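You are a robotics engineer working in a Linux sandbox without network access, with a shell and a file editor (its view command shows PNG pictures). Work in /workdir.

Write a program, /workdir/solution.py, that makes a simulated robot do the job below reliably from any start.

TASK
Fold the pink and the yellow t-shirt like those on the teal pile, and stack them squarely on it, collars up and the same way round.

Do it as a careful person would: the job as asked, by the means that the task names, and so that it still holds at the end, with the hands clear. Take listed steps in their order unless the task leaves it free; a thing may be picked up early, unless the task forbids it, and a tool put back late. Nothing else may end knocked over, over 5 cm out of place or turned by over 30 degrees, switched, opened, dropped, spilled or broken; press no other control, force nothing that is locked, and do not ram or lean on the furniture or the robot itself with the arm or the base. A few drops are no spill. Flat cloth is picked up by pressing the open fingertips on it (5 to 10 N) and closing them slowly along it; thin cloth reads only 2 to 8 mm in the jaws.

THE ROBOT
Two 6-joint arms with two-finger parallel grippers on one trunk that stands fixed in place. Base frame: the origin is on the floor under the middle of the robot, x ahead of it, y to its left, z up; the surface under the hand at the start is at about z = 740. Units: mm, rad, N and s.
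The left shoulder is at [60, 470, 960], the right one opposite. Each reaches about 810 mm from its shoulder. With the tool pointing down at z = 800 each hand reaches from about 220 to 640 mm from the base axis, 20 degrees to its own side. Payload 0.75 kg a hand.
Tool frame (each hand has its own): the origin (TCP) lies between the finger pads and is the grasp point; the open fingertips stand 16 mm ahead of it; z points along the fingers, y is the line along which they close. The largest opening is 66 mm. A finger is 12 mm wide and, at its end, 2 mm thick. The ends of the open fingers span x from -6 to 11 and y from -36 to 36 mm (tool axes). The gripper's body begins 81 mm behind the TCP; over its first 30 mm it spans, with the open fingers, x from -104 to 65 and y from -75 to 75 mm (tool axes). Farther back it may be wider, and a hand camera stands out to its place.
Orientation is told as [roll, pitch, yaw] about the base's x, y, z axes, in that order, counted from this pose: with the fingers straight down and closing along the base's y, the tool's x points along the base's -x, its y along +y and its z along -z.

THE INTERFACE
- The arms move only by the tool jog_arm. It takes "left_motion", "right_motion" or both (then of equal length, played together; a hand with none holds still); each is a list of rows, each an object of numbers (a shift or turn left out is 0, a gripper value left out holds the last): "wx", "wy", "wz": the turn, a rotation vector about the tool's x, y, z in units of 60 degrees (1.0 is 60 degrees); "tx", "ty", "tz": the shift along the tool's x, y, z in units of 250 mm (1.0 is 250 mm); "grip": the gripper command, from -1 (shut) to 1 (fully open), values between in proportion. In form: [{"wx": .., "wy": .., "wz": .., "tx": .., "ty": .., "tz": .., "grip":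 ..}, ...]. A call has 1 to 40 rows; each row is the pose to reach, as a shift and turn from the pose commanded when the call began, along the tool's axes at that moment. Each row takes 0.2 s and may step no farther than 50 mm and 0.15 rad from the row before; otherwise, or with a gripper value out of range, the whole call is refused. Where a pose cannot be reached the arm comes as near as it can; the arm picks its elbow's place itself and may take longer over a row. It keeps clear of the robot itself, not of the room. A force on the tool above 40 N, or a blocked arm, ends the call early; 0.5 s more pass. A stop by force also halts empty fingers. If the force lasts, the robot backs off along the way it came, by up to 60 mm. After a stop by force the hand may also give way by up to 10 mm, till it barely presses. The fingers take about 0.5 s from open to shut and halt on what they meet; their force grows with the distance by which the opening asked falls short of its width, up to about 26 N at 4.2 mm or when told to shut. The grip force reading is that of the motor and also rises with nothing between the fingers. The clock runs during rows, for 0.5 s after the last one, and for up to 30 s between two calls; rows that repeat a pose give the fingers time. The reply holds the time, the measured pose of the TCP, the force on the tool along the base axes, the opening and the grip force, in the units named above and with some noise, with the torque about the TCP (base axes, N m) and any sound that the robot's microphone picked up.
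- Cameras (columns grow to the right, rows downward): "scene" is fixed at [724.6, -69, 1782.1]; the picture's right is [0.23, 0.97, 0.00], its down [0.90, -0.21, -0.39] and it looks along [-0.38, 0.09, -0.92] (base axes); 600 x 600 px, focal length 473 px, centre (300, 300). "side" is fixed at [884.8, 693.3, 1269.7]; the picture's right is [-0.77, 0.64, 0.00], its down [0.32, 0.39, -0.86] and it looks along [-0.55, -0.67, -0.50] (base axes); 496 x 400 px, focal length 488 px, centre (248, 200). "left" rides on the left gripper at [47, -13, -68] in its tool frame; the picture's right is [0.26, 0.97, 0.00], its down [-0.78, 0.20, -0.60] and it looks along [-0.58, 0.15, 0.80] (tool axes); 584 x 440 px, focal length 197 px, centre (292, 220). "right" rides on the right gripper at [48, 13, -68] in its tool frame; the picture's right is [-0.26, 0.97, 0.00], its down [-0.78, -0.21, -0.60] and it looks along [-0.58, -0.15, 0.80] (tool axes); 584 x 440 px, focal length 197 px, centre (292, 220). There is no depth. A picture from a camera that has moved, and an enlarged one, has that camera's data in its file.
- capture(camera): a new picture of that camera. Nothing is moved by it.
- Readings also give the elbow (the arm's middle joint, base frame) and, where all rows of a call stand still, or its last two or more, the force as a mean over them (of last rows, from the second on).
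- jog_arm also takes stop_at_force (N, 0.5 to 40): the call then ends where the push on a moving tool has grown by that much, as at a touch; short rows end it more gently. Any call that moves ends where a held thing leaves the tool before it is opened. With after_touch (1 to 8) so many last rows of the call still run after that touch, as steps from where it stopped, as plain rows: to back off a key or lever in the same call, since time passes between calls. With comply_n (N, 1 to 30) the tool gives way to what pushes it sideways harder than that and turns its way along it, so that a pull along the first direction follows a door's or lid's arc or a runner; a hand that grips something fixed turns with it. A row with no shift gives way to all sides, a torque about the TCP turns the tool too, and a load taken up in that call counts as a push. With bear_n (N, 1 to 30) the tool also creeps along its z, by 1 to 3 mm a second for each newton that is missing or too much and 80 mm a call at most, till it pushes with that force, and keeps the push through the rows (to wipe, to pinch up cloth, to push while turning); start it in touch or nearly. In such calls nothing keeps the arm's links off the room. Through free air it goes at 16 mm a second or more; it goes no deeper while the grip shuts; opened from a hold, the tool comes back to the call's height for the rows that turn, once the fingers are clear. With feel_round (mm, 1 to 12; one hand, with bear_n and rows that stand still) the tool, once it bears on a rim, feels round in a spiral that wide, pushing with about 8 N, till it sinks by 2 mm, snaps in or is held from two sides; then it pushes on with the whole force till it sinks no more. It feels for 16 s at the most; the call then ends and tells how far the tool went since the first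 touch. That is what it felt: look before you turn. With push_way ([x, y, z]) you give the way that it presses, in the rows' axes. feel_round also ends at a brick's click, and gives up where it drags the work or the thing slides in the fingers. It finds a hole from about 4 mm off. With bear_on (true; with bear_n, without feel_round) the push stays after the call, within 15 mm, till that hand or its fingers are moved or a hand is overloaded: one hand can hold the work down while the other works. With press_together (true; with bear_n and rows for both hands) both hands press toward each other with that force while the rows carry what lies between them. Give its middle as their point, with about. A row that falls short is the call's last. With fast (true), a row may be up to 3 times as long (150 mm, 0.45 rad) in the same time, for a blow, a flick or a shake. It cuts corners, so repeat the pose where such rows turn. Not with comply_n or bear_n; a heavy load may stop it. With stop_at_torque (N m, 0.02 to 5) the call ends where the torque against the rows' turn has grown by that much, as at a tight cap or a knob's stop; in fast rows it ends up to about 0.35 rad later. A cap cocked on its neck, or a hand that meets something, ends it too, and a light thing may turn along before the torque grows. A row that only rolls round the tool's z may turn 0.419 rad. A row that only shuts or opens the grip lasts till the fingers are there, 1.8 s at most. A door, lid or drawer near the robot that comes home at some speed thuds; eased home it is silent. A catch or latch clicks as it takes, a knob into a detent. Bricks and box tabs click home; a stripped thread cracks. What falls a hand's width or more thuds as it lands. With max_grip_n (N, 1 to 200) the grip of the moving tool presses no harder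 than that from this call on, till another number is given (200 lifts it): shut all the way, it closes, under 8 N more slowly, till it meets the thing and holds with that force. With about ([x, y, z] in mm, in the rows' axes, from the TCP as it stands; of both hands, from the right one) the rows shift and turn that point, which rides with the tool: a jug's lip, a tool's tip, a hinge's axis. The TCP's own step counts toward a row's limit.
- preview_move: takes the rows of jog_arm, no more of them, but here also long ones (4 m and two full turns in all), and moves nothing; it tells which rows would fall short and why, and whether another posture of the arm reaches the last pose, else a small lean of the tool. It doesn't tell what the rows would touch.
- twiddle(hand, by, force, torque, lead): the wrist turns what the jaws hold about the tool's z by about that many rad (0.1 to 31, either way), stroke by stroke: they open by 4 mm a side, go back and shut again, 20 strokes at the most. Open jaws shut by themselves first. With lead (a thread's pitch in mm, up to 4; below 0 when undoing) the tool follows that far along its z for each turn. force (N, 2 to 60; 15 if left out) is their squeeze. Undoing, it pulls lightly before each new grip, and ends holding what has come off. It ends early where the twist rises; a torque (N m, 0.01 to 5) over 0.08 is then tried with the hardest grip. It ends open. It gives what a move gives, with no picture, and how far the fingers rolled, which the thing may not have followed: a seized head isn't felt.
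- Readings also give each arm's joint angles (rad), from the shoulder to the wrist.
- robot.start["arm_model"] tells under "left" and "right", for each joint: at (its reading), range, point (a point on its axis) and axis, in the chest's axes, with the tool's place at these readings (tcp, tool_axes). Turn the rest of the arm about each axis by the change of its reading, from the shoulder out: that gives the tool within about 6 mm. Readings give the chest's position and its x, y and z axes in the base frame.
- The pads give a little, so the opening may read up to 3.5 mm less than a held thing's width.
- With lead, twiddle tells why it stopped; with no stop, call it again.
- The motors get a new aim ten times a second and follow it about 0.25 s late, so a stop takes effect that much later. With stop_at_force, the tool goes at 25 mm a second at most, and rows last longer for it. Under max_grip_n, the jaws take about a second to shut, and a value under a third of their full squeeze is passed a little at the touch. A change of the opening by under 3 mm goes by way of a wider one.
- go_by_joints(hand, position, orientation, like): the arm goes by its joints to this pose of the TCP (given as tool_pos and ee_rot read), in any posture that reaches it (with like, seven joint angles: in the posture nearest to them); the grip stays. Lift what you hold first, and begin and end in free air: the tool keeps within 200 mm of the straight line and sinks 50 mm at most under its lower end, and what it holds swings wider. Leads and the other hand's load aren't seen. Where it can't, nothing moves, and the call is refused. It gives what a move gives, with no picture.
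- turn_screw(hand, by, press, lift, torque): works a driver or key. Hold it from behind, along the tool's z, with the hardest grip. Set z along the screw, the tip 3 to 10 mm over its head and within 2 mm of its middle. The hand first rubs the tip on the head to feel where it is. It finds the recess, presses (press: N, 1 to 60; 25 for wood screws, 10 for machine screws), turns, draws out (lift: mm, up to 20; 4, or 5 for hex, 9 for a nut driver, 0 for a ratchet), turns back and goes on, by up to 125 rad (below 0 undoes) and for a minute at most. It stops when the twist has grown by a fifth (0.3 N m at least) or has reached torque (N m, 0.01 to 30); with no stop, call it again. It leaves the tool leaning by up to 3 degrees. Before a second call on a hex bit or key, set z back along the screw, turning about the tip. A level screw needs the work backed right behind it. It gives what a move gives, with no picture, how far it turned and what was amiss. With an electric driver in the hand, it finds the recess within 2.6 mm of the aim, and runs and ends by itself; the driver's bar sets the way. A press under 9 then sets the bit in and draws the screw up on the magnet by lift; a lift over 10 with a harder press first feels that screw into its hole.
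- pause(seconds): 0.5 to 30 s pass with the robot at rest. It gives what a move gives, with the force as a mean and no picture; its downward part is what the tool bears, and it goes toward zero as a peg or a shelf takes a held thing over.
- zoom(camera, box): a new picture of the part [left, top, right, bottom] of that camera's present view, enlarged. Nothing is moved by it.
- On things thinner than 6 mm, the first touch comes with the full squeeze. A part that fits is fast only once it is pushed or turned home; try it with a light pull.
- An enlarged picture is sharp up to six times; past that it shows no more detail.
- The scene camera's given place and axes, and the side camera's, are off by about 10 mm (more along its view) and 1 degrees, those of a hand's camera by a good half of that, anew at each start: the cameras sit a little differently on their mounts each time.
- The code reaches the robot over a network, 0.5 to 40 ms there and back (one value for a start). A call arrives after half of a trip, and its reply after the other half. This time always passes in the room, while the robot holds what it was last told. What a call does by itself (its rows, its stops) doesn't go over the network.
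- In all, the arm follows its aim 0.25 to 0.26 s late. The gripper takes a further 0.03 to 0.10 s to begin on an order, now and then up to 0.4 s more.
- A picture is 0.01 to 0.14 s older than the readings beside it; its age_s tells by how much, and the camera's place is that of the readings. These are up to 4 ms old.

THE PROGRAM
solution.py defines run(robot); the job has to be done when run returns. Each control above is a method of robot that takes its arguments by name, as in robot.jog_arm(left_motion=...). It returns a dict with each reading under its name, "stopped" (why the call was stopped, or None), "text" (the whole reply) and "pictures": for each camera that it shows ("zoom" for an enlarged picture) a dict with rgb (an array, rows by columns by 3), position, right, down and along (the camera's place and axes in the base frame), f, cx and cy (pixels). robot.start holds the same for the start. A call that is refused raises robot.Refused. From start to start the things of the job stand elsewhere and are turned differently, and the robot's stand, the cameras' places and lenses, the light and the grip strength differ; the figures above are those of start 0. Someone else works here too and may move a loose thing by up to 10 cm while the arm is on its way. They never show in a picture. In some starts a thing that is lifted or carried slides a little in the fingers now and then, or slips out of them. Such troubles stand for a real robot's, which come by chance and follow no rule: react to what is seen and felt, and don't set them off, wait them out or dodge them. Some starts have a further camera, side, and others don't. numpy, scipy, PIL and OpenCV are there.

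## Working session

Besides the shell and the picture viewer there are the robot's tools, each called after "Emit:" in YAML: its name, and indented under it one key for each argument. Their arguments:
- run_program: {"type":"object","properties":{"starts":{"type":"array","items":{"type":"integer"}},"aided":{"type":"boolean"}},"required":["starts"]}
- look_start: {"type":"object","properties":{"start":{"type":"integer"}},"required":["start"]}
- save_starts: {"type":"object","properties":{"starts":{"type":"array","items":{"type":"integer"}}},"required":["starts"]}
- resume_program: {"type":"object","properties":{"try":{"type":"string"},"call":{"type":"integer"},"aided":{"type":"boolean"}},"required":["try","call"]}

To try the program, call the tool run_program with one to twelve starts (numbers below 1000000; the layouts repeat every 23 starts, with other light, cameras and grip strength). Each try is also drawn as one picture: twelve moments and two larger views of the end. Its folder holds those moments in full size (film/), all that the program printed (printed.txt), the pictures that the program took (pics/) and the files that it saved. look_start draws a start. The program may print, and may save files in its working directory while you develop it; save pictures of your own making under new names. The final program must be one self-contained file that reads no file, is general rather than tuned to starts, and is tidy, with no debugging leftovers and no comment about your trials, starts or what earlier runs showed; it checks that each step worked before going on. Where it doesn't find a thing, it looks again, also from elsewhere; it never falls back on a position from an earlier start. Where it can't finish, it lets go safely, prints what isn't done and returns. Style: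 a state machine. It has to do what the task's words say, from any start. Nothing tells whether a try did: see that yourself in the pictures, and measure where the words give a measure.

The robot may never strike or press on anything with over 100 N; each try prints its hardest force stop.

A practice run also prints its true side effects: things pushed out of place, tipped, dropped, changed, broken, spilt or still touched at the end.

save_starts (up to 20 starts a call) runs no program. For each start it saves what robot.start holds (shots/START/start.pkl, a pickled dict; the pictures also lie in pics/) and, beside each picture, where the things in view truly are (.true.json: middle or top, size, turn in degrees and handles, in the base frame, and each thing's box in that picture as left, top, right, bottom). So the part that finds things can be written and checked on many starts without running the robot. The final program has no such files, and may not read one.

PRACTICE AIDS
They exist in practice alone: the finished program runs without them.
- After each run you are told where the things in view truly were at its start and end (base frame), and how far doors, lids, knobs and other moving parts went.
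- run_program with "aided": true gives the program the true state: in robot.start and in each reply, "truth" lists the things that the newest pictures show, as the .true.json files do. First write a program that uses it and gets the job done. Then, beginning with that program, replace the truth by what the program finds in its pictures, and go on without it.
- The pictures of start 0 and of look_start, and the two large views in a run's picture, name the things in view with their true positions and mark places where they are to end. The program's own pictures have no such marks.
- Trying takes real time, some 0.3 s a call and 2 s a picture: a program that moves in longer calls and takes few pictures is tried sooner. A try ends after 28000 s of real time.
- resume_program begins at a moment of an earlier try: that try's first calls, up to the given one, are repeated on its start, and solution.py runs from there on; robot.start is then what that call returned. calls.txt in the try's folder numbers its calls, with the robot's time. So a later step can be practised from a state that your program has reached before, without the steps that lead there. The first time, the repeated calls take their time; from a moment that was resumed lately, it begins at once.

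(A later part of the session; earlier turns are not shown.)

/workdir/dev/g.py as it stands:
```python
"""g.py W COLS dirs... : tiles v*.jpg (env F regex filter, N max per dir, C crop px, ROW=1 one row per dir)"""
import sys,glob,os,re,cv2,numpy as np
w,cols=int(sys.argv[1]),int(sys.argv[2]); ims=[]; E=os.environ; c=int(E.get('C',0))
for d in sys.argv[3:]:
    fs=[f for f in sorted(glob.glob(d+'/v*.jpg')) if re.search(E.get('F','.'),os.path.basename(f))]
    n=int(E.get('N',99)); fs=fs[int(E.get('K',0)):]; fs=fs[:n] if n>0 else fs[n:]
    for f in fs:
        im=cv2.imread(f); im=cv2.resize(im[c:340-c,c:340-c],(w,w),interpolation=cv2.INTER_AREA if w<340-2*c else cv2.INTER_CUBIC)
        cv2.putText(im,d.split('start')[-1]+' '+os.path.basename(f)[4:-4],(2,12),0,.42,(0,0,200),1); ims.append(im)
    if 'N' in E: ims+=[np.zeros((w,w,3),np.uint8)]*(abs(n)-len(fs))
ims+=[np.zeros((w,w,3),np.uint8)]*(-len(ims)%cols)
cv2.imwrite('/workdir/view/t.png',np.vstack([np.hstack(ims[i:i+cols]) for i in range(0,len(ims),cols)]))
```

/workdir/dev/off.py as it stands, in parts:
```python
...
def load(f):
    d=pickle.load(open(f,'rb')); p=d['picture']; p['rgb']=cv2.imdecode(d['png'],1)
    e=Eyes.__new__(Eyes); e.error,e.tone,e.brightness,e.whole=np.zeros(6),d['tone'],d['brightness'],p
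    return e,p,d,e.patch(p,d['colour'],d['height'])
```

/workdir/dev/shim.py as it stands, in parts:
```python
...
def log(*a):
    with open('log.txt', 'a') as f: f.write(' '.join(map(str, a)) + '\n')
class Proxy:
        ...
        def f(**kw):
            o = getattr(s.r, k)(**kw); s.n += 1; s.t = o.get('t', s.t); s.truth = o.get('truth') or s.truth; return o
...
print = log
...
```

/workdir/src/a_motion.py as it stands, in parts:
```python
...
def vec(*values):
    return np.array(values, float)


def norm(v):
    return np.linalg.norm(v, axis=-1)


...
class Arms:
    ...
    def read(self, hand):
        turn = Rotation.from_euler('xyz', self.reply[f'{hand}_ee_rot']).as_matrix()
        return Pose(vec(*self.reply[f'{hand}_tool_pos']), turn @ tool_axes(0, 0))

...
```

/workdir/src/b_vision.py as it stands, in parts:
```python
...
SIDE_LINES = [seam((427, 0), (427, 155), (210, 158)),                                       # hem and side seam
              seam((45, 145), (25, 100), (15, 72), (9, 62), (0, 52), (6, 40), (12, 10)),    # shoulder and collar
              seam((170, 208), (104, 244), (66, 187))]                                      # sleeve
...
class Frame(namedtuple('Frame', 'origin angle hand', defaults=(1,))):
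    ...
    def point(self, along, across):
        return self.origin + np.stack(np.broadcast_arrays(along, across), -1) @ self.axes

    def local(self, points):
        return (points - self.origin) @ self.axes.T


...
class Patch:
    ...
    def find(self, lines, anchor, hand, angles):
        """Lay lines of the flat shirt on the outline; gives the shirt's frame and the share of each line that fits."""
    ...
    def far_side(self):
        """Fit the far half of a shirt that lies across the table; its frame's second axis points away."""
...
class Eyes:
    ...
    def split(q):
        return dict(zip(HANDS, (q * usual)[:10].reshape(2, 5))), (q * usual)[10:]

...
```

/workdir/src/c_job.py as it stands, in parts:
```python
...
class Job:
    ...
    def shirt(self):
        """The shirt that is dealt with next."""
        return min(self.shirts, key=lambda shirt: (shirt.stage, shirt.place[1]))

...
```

View /workdir/view/t.png

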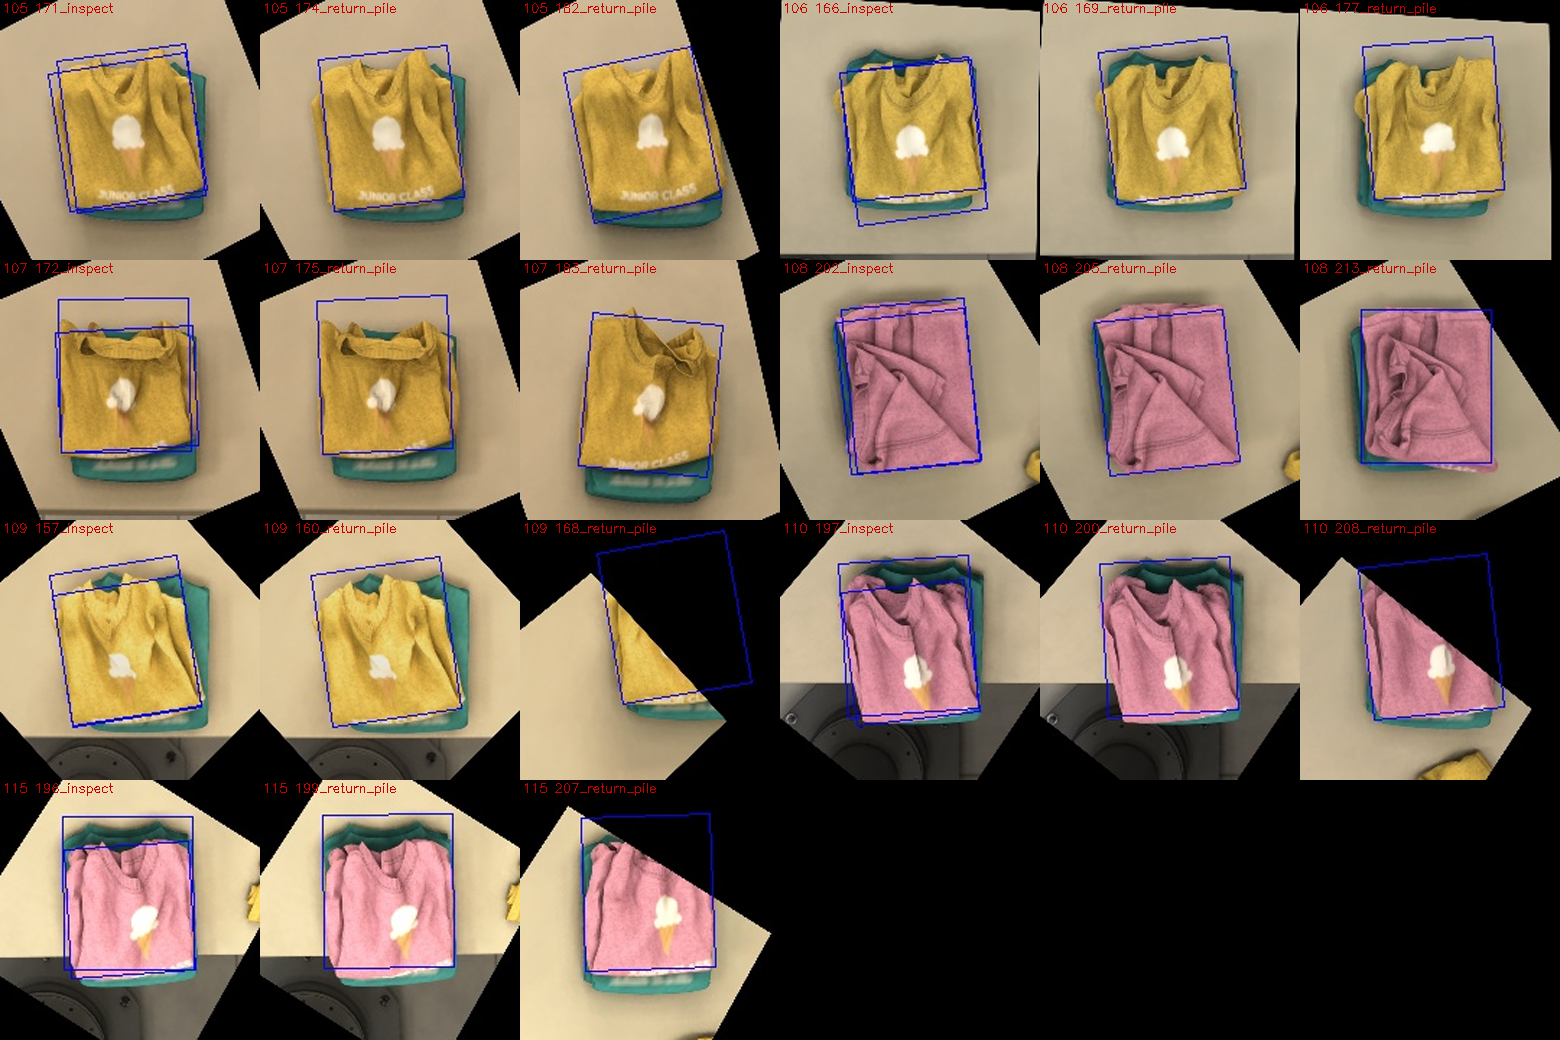

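```bash
cd /workdir; rm -f view/t.png; F='first_side|second_side' N=6 C=10 python3 dev/g.py 260 6 runs/058_start{104,113,114,111,115,112}
```

```text
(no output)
```

View /workdir/view/t.png

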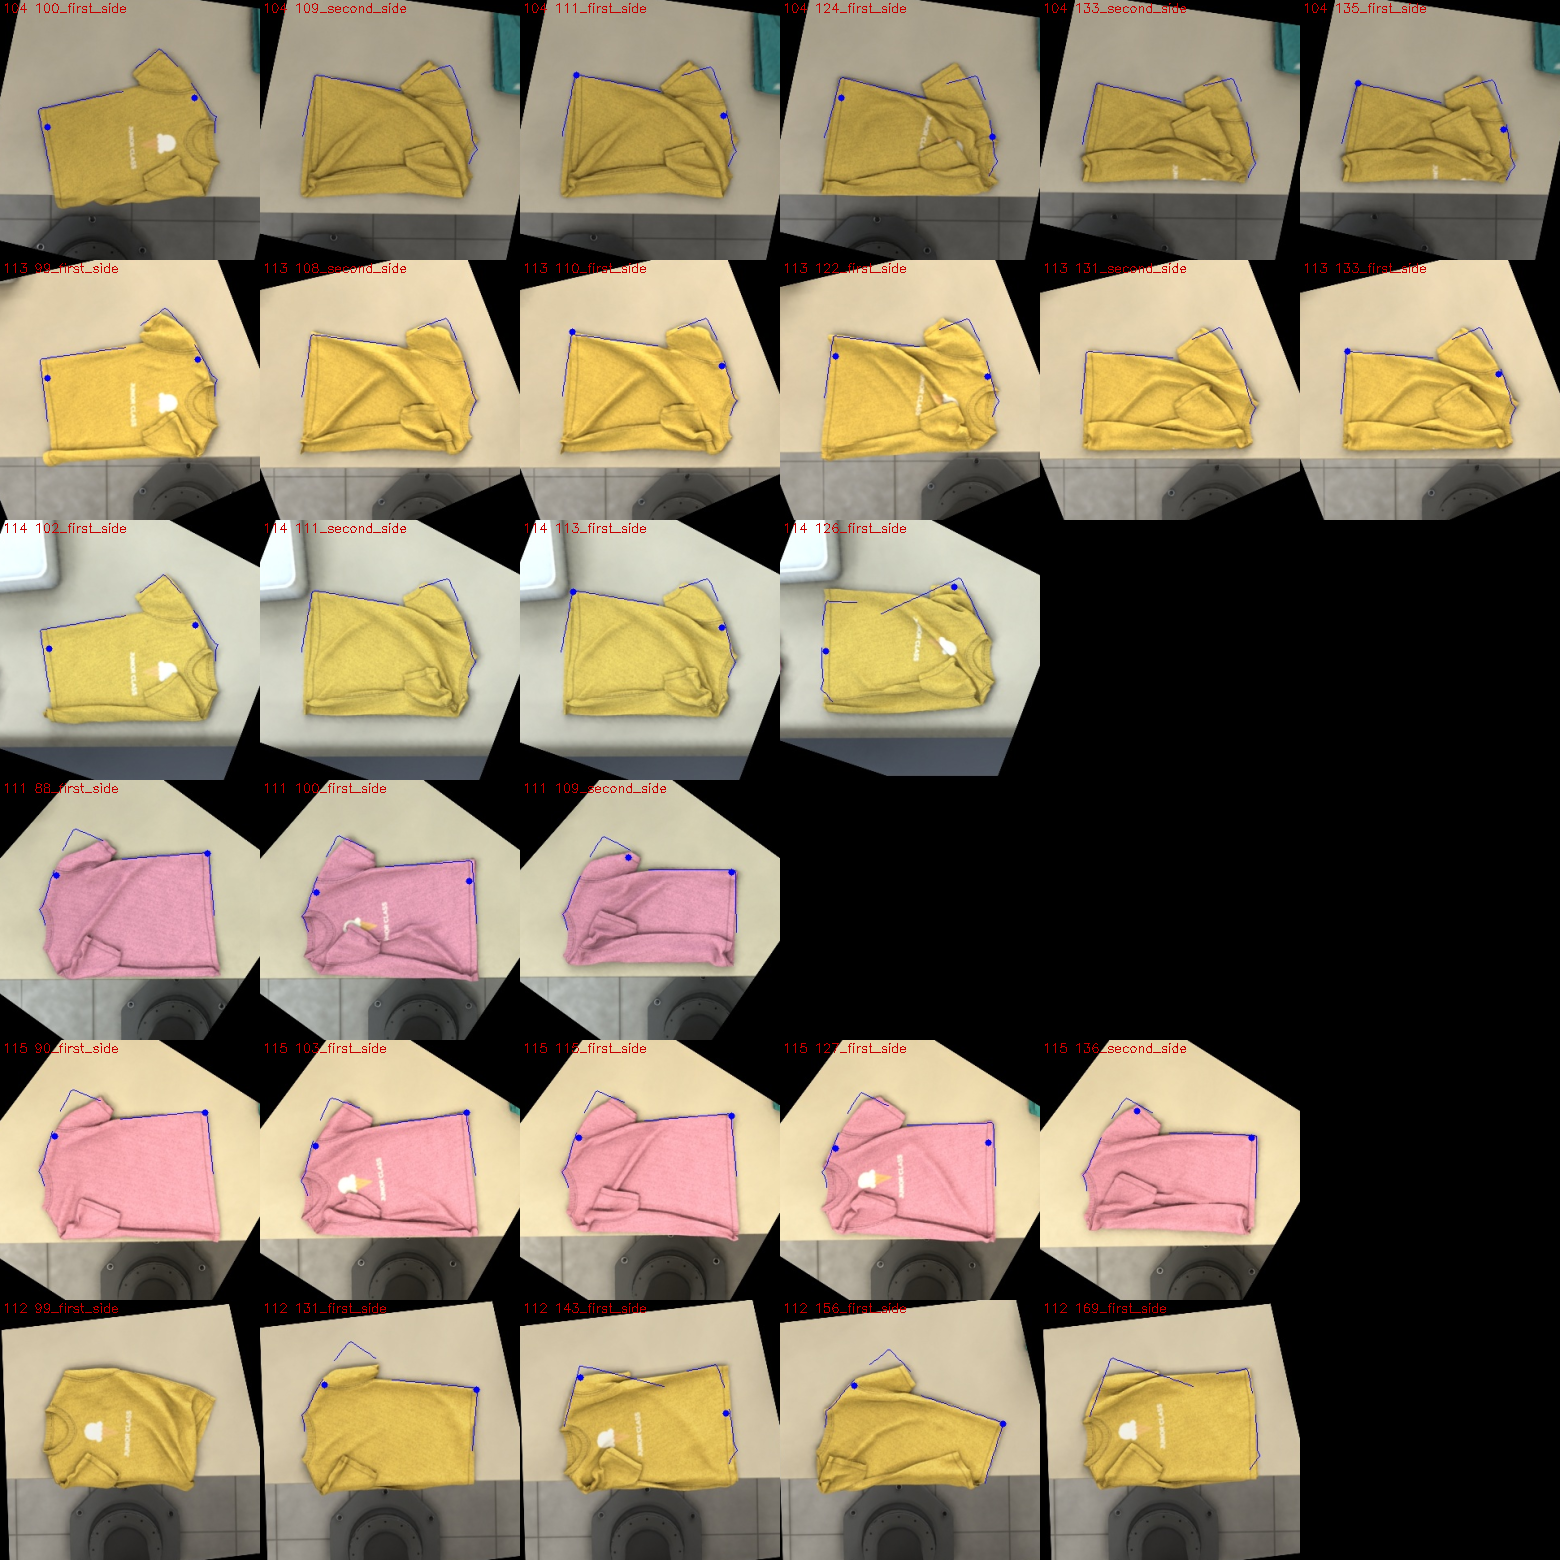

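```bash
cd /workdir && cat > dev/fs.py <<'E'
import sys,re
for d in sys.argv[1:]:
    try: L=open(d+'/log.txt').read().split('STATE ')
    except: continue
    for a,b in zip(L,L[1:]):
        if a.startswith('first_side') and b.startswith('second_side'):
            ls=a.split('\n'); f=lambda s:re.sub(r'\s+',' ',re.sub(r'\.(?=[ \],])|array|[()]','',s))
            print(d[5:],f(ls[1])[:40],'->',f(b.split('\n')[1]).split('p0')[-1][3:], '|',f(ls[2])[7:])
            mv=[l for l in ls if 'mv#' in l]
            print('      ',f(mv[1])[14:], ' W:',[re.findall(r'w([\d.]+)',m) for m in mv[2:-2]])
E
python3 dev/fs.py runs/057* runs/058* | tr -d "'"
```

```text
057_start100  fit [374 -17] -93 99/98/100 A119 p0.24  ->  -79 -81 -87 | {left: [493, 157], right: [ 472, -231]}
        l:[487 155 3] e[ 2 -6 15] Fz15 w2.7 r:[ 464 -225 2] e[-1 9 12] Fz14 w2.7   W: [[2.6, 2.7], [2.6, 2.5]]
057_start93  fit [439 41] -95 100/98/98 A121 p0.25 - ->  -105 -95 -99 | {left: [565, 205], right: [ 528, -170]}
        l:[560 200 3] e[ 5 -9 17] Fz14 w1.9 r:[ 523 -168 4] e[ 3 7 17] Fz12 w3.0   W: [[1.8, 3.0], [1.7, 3.0]]
057_start94  fit [426 -11] -93 99/97/100 A118 p0.25  ->  -55 -101 -153 | {left: [546, 163], right: [ 522, -227]}
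        l:[543 165 2] e[ 6 -3 16] Fz16 w2.5 r:[ 518 -230 2] e[ 4 2 14] Fz14 w0.0   W: [[2.5, 1.4], [2.5, 1.4], [2.5, 1.3]]
057_start95  fit [526 1] 82 100/100/48 A103 p0.03 -6 ->  -60 -70 -88 | {left: [663, 190], right: [ 609, -190]}
        l:[668 187 5] e[ 9 -7 20] Fz11 w2.2 r:[ 605 -194 5] e[ 6 2 21] Fz12 w2.0   W: [[1.9, 2.0], [1.0, 2.0]]
057_start97  fit [443 -5] -91 99/99/91 A123 p0.26 -1 ->  -91 -91 -88 | {left: [557, 175], right: [ 546, -215]}
        l:[552 169 2] e[ 5 -10 17] Fz13 w2.6 r:[ 539 -210 3] e[ 1 7 16] Fz14 w2.7   W: [[2.2, 2.6], [2.2, 2.7]]
057_start99  fit [487 -1] -89 100/100/100 A121 p0.20 ->  -83 -78 -81 | {left: [595, 179], right: [ 597, -207]}
        l:[589 177 3] e[ 5 -9 19] Fz14 w2.3 r:[ 592 -206 2] e[ 4 7 18] Fz15 w2.9   W: [[2.3, 2.9], [2.3, 2.9]]
058_start104  fit [436 -20] 101 100/93/100 A117 p0.18 ->  -78 -102 -144 | {left: [501, 196], right: [ 574, -167]}
        l:[505 194 2] e[ 8 -3 13] Fz12 w2.0 r:[ 574 -161 3] e[ 8 5 18] Fz11 w2.1   W: [[2.0, 2.1], [2.0, 2.1]]
058_start104  fit [421 8] 75 100/92/35 A110 p0.02 -53 ->  -8 -41 -85 | {left: [575, 175], right: [ 478, -197]}
        l:[575 169 2] e[ 9 -7 17] Fz11 w3.8 r:[ 475 -179 3] e[ 6 10 13] Fz10 w3.7   W: [[3.7, 3.6], [3.4, 3.5]]
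058_start105  fit [368 -34] 96 100/94/100 A117 p0.22  ->  -92 -86 -93 | {left: [454, 174], right: [ 491, -192]}
        l:[456 169 4] e[ 7 -7 14] Fz12 w3.8 r:[ 488 -181 3] e[ 5 10 14] Fz11 w3.3   W: [[3.8, 3.3], [3.7, 2.9]]
058_start106  fit [367 -35] 98 100/90/100 A118 p0.20  ->  -102 -90 -98 | {left: [444, 178], right: [ 497, -186]}
        l:[446 173 3] e[ 7 -7 12] Fz12 w2.3 r:[ 496 -176 3] e[ 5 9 15] Fz13 w3.4   W: [[2.3, 3.4], [2.2, 3.4]]
058_start107  fit [413 11] -94 100/100/93 A115 p0.17  ->  -88 -87 -88 | {left: [533, 172], right: [ 504, -195]}
        l:[531 162 3] e[ 7 -10 16] Fz12 w2.7 r:[ 506 -186 4] e[ 7 9 15] Fz11 w2.7   W: [[2.7, 2.7], [2.7, 2.5]]
058_start108  fit [373 3] -89 98/100/99 A122 p0.23 -1 ->  -88 -83 -74 | {left: [478, 182], right: [ 483, -196]}
        l:[477 176 3] e[ 8 -5 13] Fz14 w2.5 r:[ 481 -187 3] e[ 4 10 13] Fz12 w3.3   W: [[2.5, 3.2], [2.5, 3.2]]
058_start109  fit [420 -18] 96 100/97/91 A121 p0.27 - ->  -87 -88 -97 | {left: [503, 194], right: [ 546, -179]}
       l:[502 186 3] e[ 5 -9 14] Fz11 w2.4 r:[ 543 -166 3] e[ 4 12 16] Fz13 w4.0   W: [[2.3, 3.9], [2.3, 3.8]]
058_start110  fit [450 17] -111 98/100/75 A101 p0.27  ->  -75 -74 -85 | {left: [612, 138], right: [ 480, -202]}
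        l:[613 130 4] e[ 8 -10 20] Fz8 w3.4 r:[ 482 -195 3] e[ 6 8 13] Fz13 w3.2   W: [[3.3, 2.9], [3.3, 2.9]]
058_start111  fit [466 5] -85 98/100/79 A120 p0.15 -9 ->  -71 -70 -83 | {left: [560, 187], right: [ 588, -191]}
        l:[556 173 2] e[ 5 -12 16] Fz10 w2.9 r:[ 588 -184 3] e[ 8 8 18] Fz12 w3.1   W: [[2.7, 3.3], [2.8, 3.3]]
058_start113  fit [459 -28] 97 100/96/87 A117 p0.22 - ->  -82 -100 -132 | {left: [540, 183], right: [ 587, -186]}
        l:[545 181 3] e[10 -5 16] Fz12 w1.6 r:[ 582 -178 3] e[ 6 8 18] Fz10 w3.5   W: [[1.6, 3.5], [1.6, 3.5]]
058_start113  fit [449 -1] 82 99/96/46 A117 p0.11 -81 ->  -53 -70 -86 | {left: [582, 183], right: [ 531, -189]}
        l:[585 177 3] e[11 -8 18] Fz11 w3.9 r:[ 529 -178 3] e[ 7 10 16] Fz12 w2.5   W: [[3.6, 2.4], [3.6, 2.3]]
058_start113  fit [448 -0] 78 100/90/55 A117 p0.15 -7 ->  -24 -53 -90 | {left: [595, 172], right: [ 514, -203]}
        l:[594 166 3] e[ 6 -8 19] Fz11 w3.0 r:[ 508 -192 3] e[ 5 7 15] Fz12 w2.6   W: [[3.1, 2.4], [3.1, 2.3]]
058_start113  fit [453 13] 78 100/94/32 A117 p0.12 -7 ->  -31 -60 -97 | {left: [599, 189], right: [ 520, -188]}
        l:[597 180 3] e[ 6 -10 18] Fz11 w2.6 r:[ 521 -174 3] e[ 7 8 15] Fz13 w3.7   W: [[2.3, 3.3], [2.1, 3.3]]
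058_start114  fit [360 -29] 99 100/77/100 A112 p0.18  ->  -96 -120 -147 | {left: [434, 185], right: [ 491, -175]}
        l:[434 176 2] e[ 4 -9 12] Fz12 w2.2 r:[ 491 -169 3] e[ 8 6 14] Fz13 w2.6   W: [[2.2, 2.4], [2.2, 2.2]]
058_start115  fit [464 -5] -88 100/99/56 A120 p0.25 - ->  -77 -80 -90 | {left: [564, 176], right: [ 578, -200]}
        l:[562 163 3] e[ 7 -10 18] Fz12 w2.5 r:[ 575 -190 1] e[ 5 11 15] Fz11 w3.2   W: [[2.5, 3.2], [2.5, 3.1]]
```

```bash
cd /workdir
cat dev/ed.py dev/off.py dev/t_find.py dev/h_smoke.py dev/h_end.py dev/fake.py; grep -c "def fold_over" src/c_job.py
```

```text
import re
def sub(f,a,b):
    p='/workdir/src/'+{'a':'a_motion','b':'b_vision','c':'c_job'}[f]+'.py'; s=open(p).read(); assert s.count(a)==1,(s.count(a),a); open(p,'w').write(s.replace(a,b))
def fn(f,name,new):
    """replace a whole def (method or function)"""
    p='/workdir/src/'+{'a':'a_motion','b':'b_vision','c':'c_job'}[f]+'.py'; s=open(p).read()
    m=re.search(r'^( *)def '+name+r'\(.*\n(?:(?:\1 +.*)?\n)*',s,re.M); old=m[0].rstrip('\n')
    open(p,'w').write(s.replace(old,new.strip('\n'),1) if new else s.replace(old+'\n\n','',1))
import pickle,glob,sys
exec(open('/workdir/src/a_motion.py').read()+open('/workdir/src/b_vision.py').read())
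np.set_printoptions(precision=2,suppress=True,linewidth=200)
def load(f):
    d=pickle.load(open(f,'rb')); p=d['picture']; p['rgb']=cv2.imdecode(d['png'],1)
    e=Eyes.__new__(Eyes); e.error,e.tone,e.brightness,e.whole=np.zeros(6),d['tone'],d['brightness'],p
    return e,p,d,e.patch(p,d['colour'],d['height'])
exec(open('/workdir/dev/off.py').read())
import time,os
ims=[]
for f in sys.argv[1:]:
    try: e,p,d,pa=load(f)
    except Exception: continue
    im=from_above(p,4)[...,::-1].copy(); t=time.time(); S=pa.far_side()
    R=[(S[0] if min(S[1])>.7 else None,SIDE_LINES,(255,0,0)),(pa.far_hem(),HEM_LINES,(0,160,0)),(pa.far_sleeve(),SLEEVE_LINES,(0,0,255))]; t=time.time()-t
    for fr,lines,col in R:
        if fr:
            for q in fr.point(*np.concatenate(lines).T): cv2.circle(im,tuple(int(v) for v in cells(q)[::-1]),2,col,-1)
    r,c=cells(pa.middle); im=np.pad(im,((160,160),(160,160),(0,0)))[r:r+320,c+20:c+300].transpose(1,0,2)[::-1,::-1]; im=cv2.resize(im,(144,126),interpolation=cv2.INTER_AREA)
    ims.append(im)
ims+=[ims[0]*0]*(-len(ims)%10); print(t)
cv2.imwrite('/workdir/view/t.png',np.vstack([np.hstack(ims[i:i+10]) for i in range(0,len(ims),10)]))
def STOP(job,name):
    return job.arms.robot.t>500
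def SETUP(job):
    job.survey(); fs=sorted(glob.glob('/workdir/runs/056_start1/v*.pkl'))[4:]; fs=fs[:2]+['/workdir/runs/056_start16/'+f for f in sorted(__import__('os').listdir('/workdir/runs/056_start16')) if f.endswith('spread.pkl')][:3]+fs[2:]; look=Eyes.look
    def fake(s,colour,height=4.):
        if not fs: return look(s,colour,height)
        d=pickle.load(open(fs.pop(0),'rb')); p=d['picture']; p['rgb']=cv2.imdecode(d['png'],1); k=s.tone,s.brightness; s.tone,s.brightness=d['tone'],d['brightness']
        o=s.patch(p,d['colour'],d['height']); s.tone,s.brightness=k; return o
    Eyes.look=fake; Eyes.require_unmoved=lambda s,p:0
    return 'plan'
def STOP(job,name):
    return job.arms.robot.t>400
def SETUP(job):
    job.survey(); s=job.shirt
    Patch.box=lambda self,a: Box(Frame(job.ready_place+G.get('d',0),a),215,185)
    job.fetch_pile.__wrapped__ if 0 else None
    for f in (job.fetch_pile,job.set_aside):
        try: f()
        except Mishap as m: log(m)
    job.shirt.collar=90; G['d']=vec(20,-150); job.swing(); G['d']=0
    for s in job.shirts: s.stage=FOLDED; s.collar=180
    job.pile=Frame(job.stacking_place,3)
    return 'plan'
"""smoke test: fake.py START [file]; perfect arms, static picture"""
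import sys,os,pickle,numpy as np,cv2,runpy
from scipy.spatial.transform import Rotation as R
class Fake:
    class Refused(Exception): pass
    def __init__(s,n):
        s.start=pickle.load(open(f'/workdir/shots/{n}/start.pkl','rb')); s.r={k:v for k,v in s.start.items() if k!='pictures'}; s.r.update(stopped=None,text='')
        s.B=np.diag([-1.,1,-1]); s.p={h:np.array(s.r[h+'_tool_pos']) for h in('left','right')}; s.a={h:R.from_euler('xyz',s.r[h+'_ee_rot']).as_matrix()@s.B for h in s.p}
    def jog_arm(s,fast=False,**k):
        s.r=dict(s.r); n=0
        for h in s.p:
            p0,a0=s.p[h],s.a[h]
            for row in k.get(h+'_motion',[]):
                p=p0+a0@[250*row.get(q,0) for q in('tx','ty','tz')]; a=a0@R.from_rotvec([np.pi/3*row.get(q,0) for q in('wx','wy','wz')]).as_matrix()
                if np.linalg.norm(p-s.p[h])>50*(1+2*fast) or R.from_matrix(a@s.a[h].T).magnitude()>.15*(1+2*fast): raise s.Refused('long row')
                s.p[h],s.a[h]=p,a; n=len(k[h+'_motion'])
                if 'grip' in row: s.r[h+'_gripper_width']=round(max(3*(p[2]<790),33*(row['grip']+1)),1)
            z=max(0,740-(s.p[h]+s.a[h]@[2.5,0,16])[2]+8.5*abs(s.a[h][2,0])); s.r[h+'_contact_force']=[0,0,1.5*z]
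            s.r[h+'_tool_pos']=list(s.p[h]+[0,0,z]); s.r[h+'_ee_rot']=list(R.from_matrix(s.a[h]@s.B).as_euler('xyz'))
        s.r['t']+=.2*n+.5
        if s.r['t']>600: raise SystemExit('600 s')
        return s.r
    def pause(s,**k): return s.r
    def capture(s,camera): return {**s.r,'pictures':{camera:s.start['pictures'][camera]}}
    def zoom(s,camera,box):
        p=dict(s.start['pictures'][camera]); l,t,r,b=box; k=600/(r-l); p.update(rgb=cv2.resize(p['rgb'][t:b,l:r],(600,600)),f=p['f']*k,cx=(p['cx']-l)*k,cy=(p['cy']-t)*k)
        return {**s.r,'pictures':{'zoom':p}}
os.makedirs('/tmp/fake',exist_ok=True); os.chdir('/tmp/fake'); os.system('rm -f /tmp/fake/*')
g={'__name__':'sol'}; exec(compile(open(sys.argv[2] if len(sys.argv)>2 else '/workdir/solution.py').read(),'/workdir/solution.py','exec'),g); g['run'](Fake(sys.argv[1]))
0
```

```bash
cd /workdir && cp -r src src_058 && python3 - <<'E'
exec(open('dev/off.py').read())
def new(self):
    def merit(found):
        along, across = found[0].local(self.outline).T
        spilt = (along < -20) | (along > 450) | (across > np.where(along < 215, 265, 178))
        return vec(.65, .35) @ found[1] - spilt.mean()
    return max((self.find(SIDE_LINES[:2], (427, 140), hand, np.arange(-27, 28, 3) - 90 * hand) for hand in (1, -1)), key=merit)
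n=0
for f in sorted(glob.glob('runs/05[78]*/v*_side.pkl')):
    e,p,d,pa=load(f); a=pa.far_side(); b=new(pa); n+=1
    if abs(a[0].angle-b[0].angle)>2 or norm(a[0].point(213,0)-b[0].point(213,0))>5: print(f[5:-4],round(a[0].angle),np.array(a[1]),round(b[0].angle),np.array(b[1]))
print(n)
E
```

```text
057_start100/v10_110_first_side -93 [0.99 0.98 1.  ] -95 [0.97 0.95]
057_start100/v11_119_second_side -87 [1.   0.91 0.85] -90 [1.   0.94]
057_start93/v13_136_second_side -93 [0.99 0.99 0.81] -95 [1.   0.99]
057_start95/v13_134_first_side 97 [0.92 0.87 0.46] 101 [1.   0.64]
057_start97/v09_100_first_side -95 [1.   0.97 0.99] -97 [1.   0.89]
057_start99/v11_116_second_side -93 [1.   0.75 0.9 ] -96 [1.   0.95]
058_start107/v08_91_first_side -93 [0.26 0.96 0.65] 99 [0.27 0.87]
058_start108/v09_99_first_side -96 [0.99 1.   0.58] -99 [1.   0.88]
058_start108/v12_121_second_side -93 [0.98 0.98 1.  ] -96 [1.   0.93]
058_start110/v10_102_first_side -82 [0.97 0.99 0.24] -86 [0.99 1.  ]
058_start110/v12_115_first_side 69 [0.76 0.88 0.81] -89 [1.   0.99]
058_start112/v10_99_first_side -80 [0.39 0.95 0.85] -104 [0.96 0.  ]
058_start112/v17_143_first_side 75 [0.72 0.91 0.75] -82 [1. 1.]
058_start112/v21_169_first_side 70 [0.51 0.9  1.  ] -86 [1. 1.]
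058_start114/v13_126_first_side -65 [0.64 0.88 0.52] 84 [0.97 0.78]
80
```

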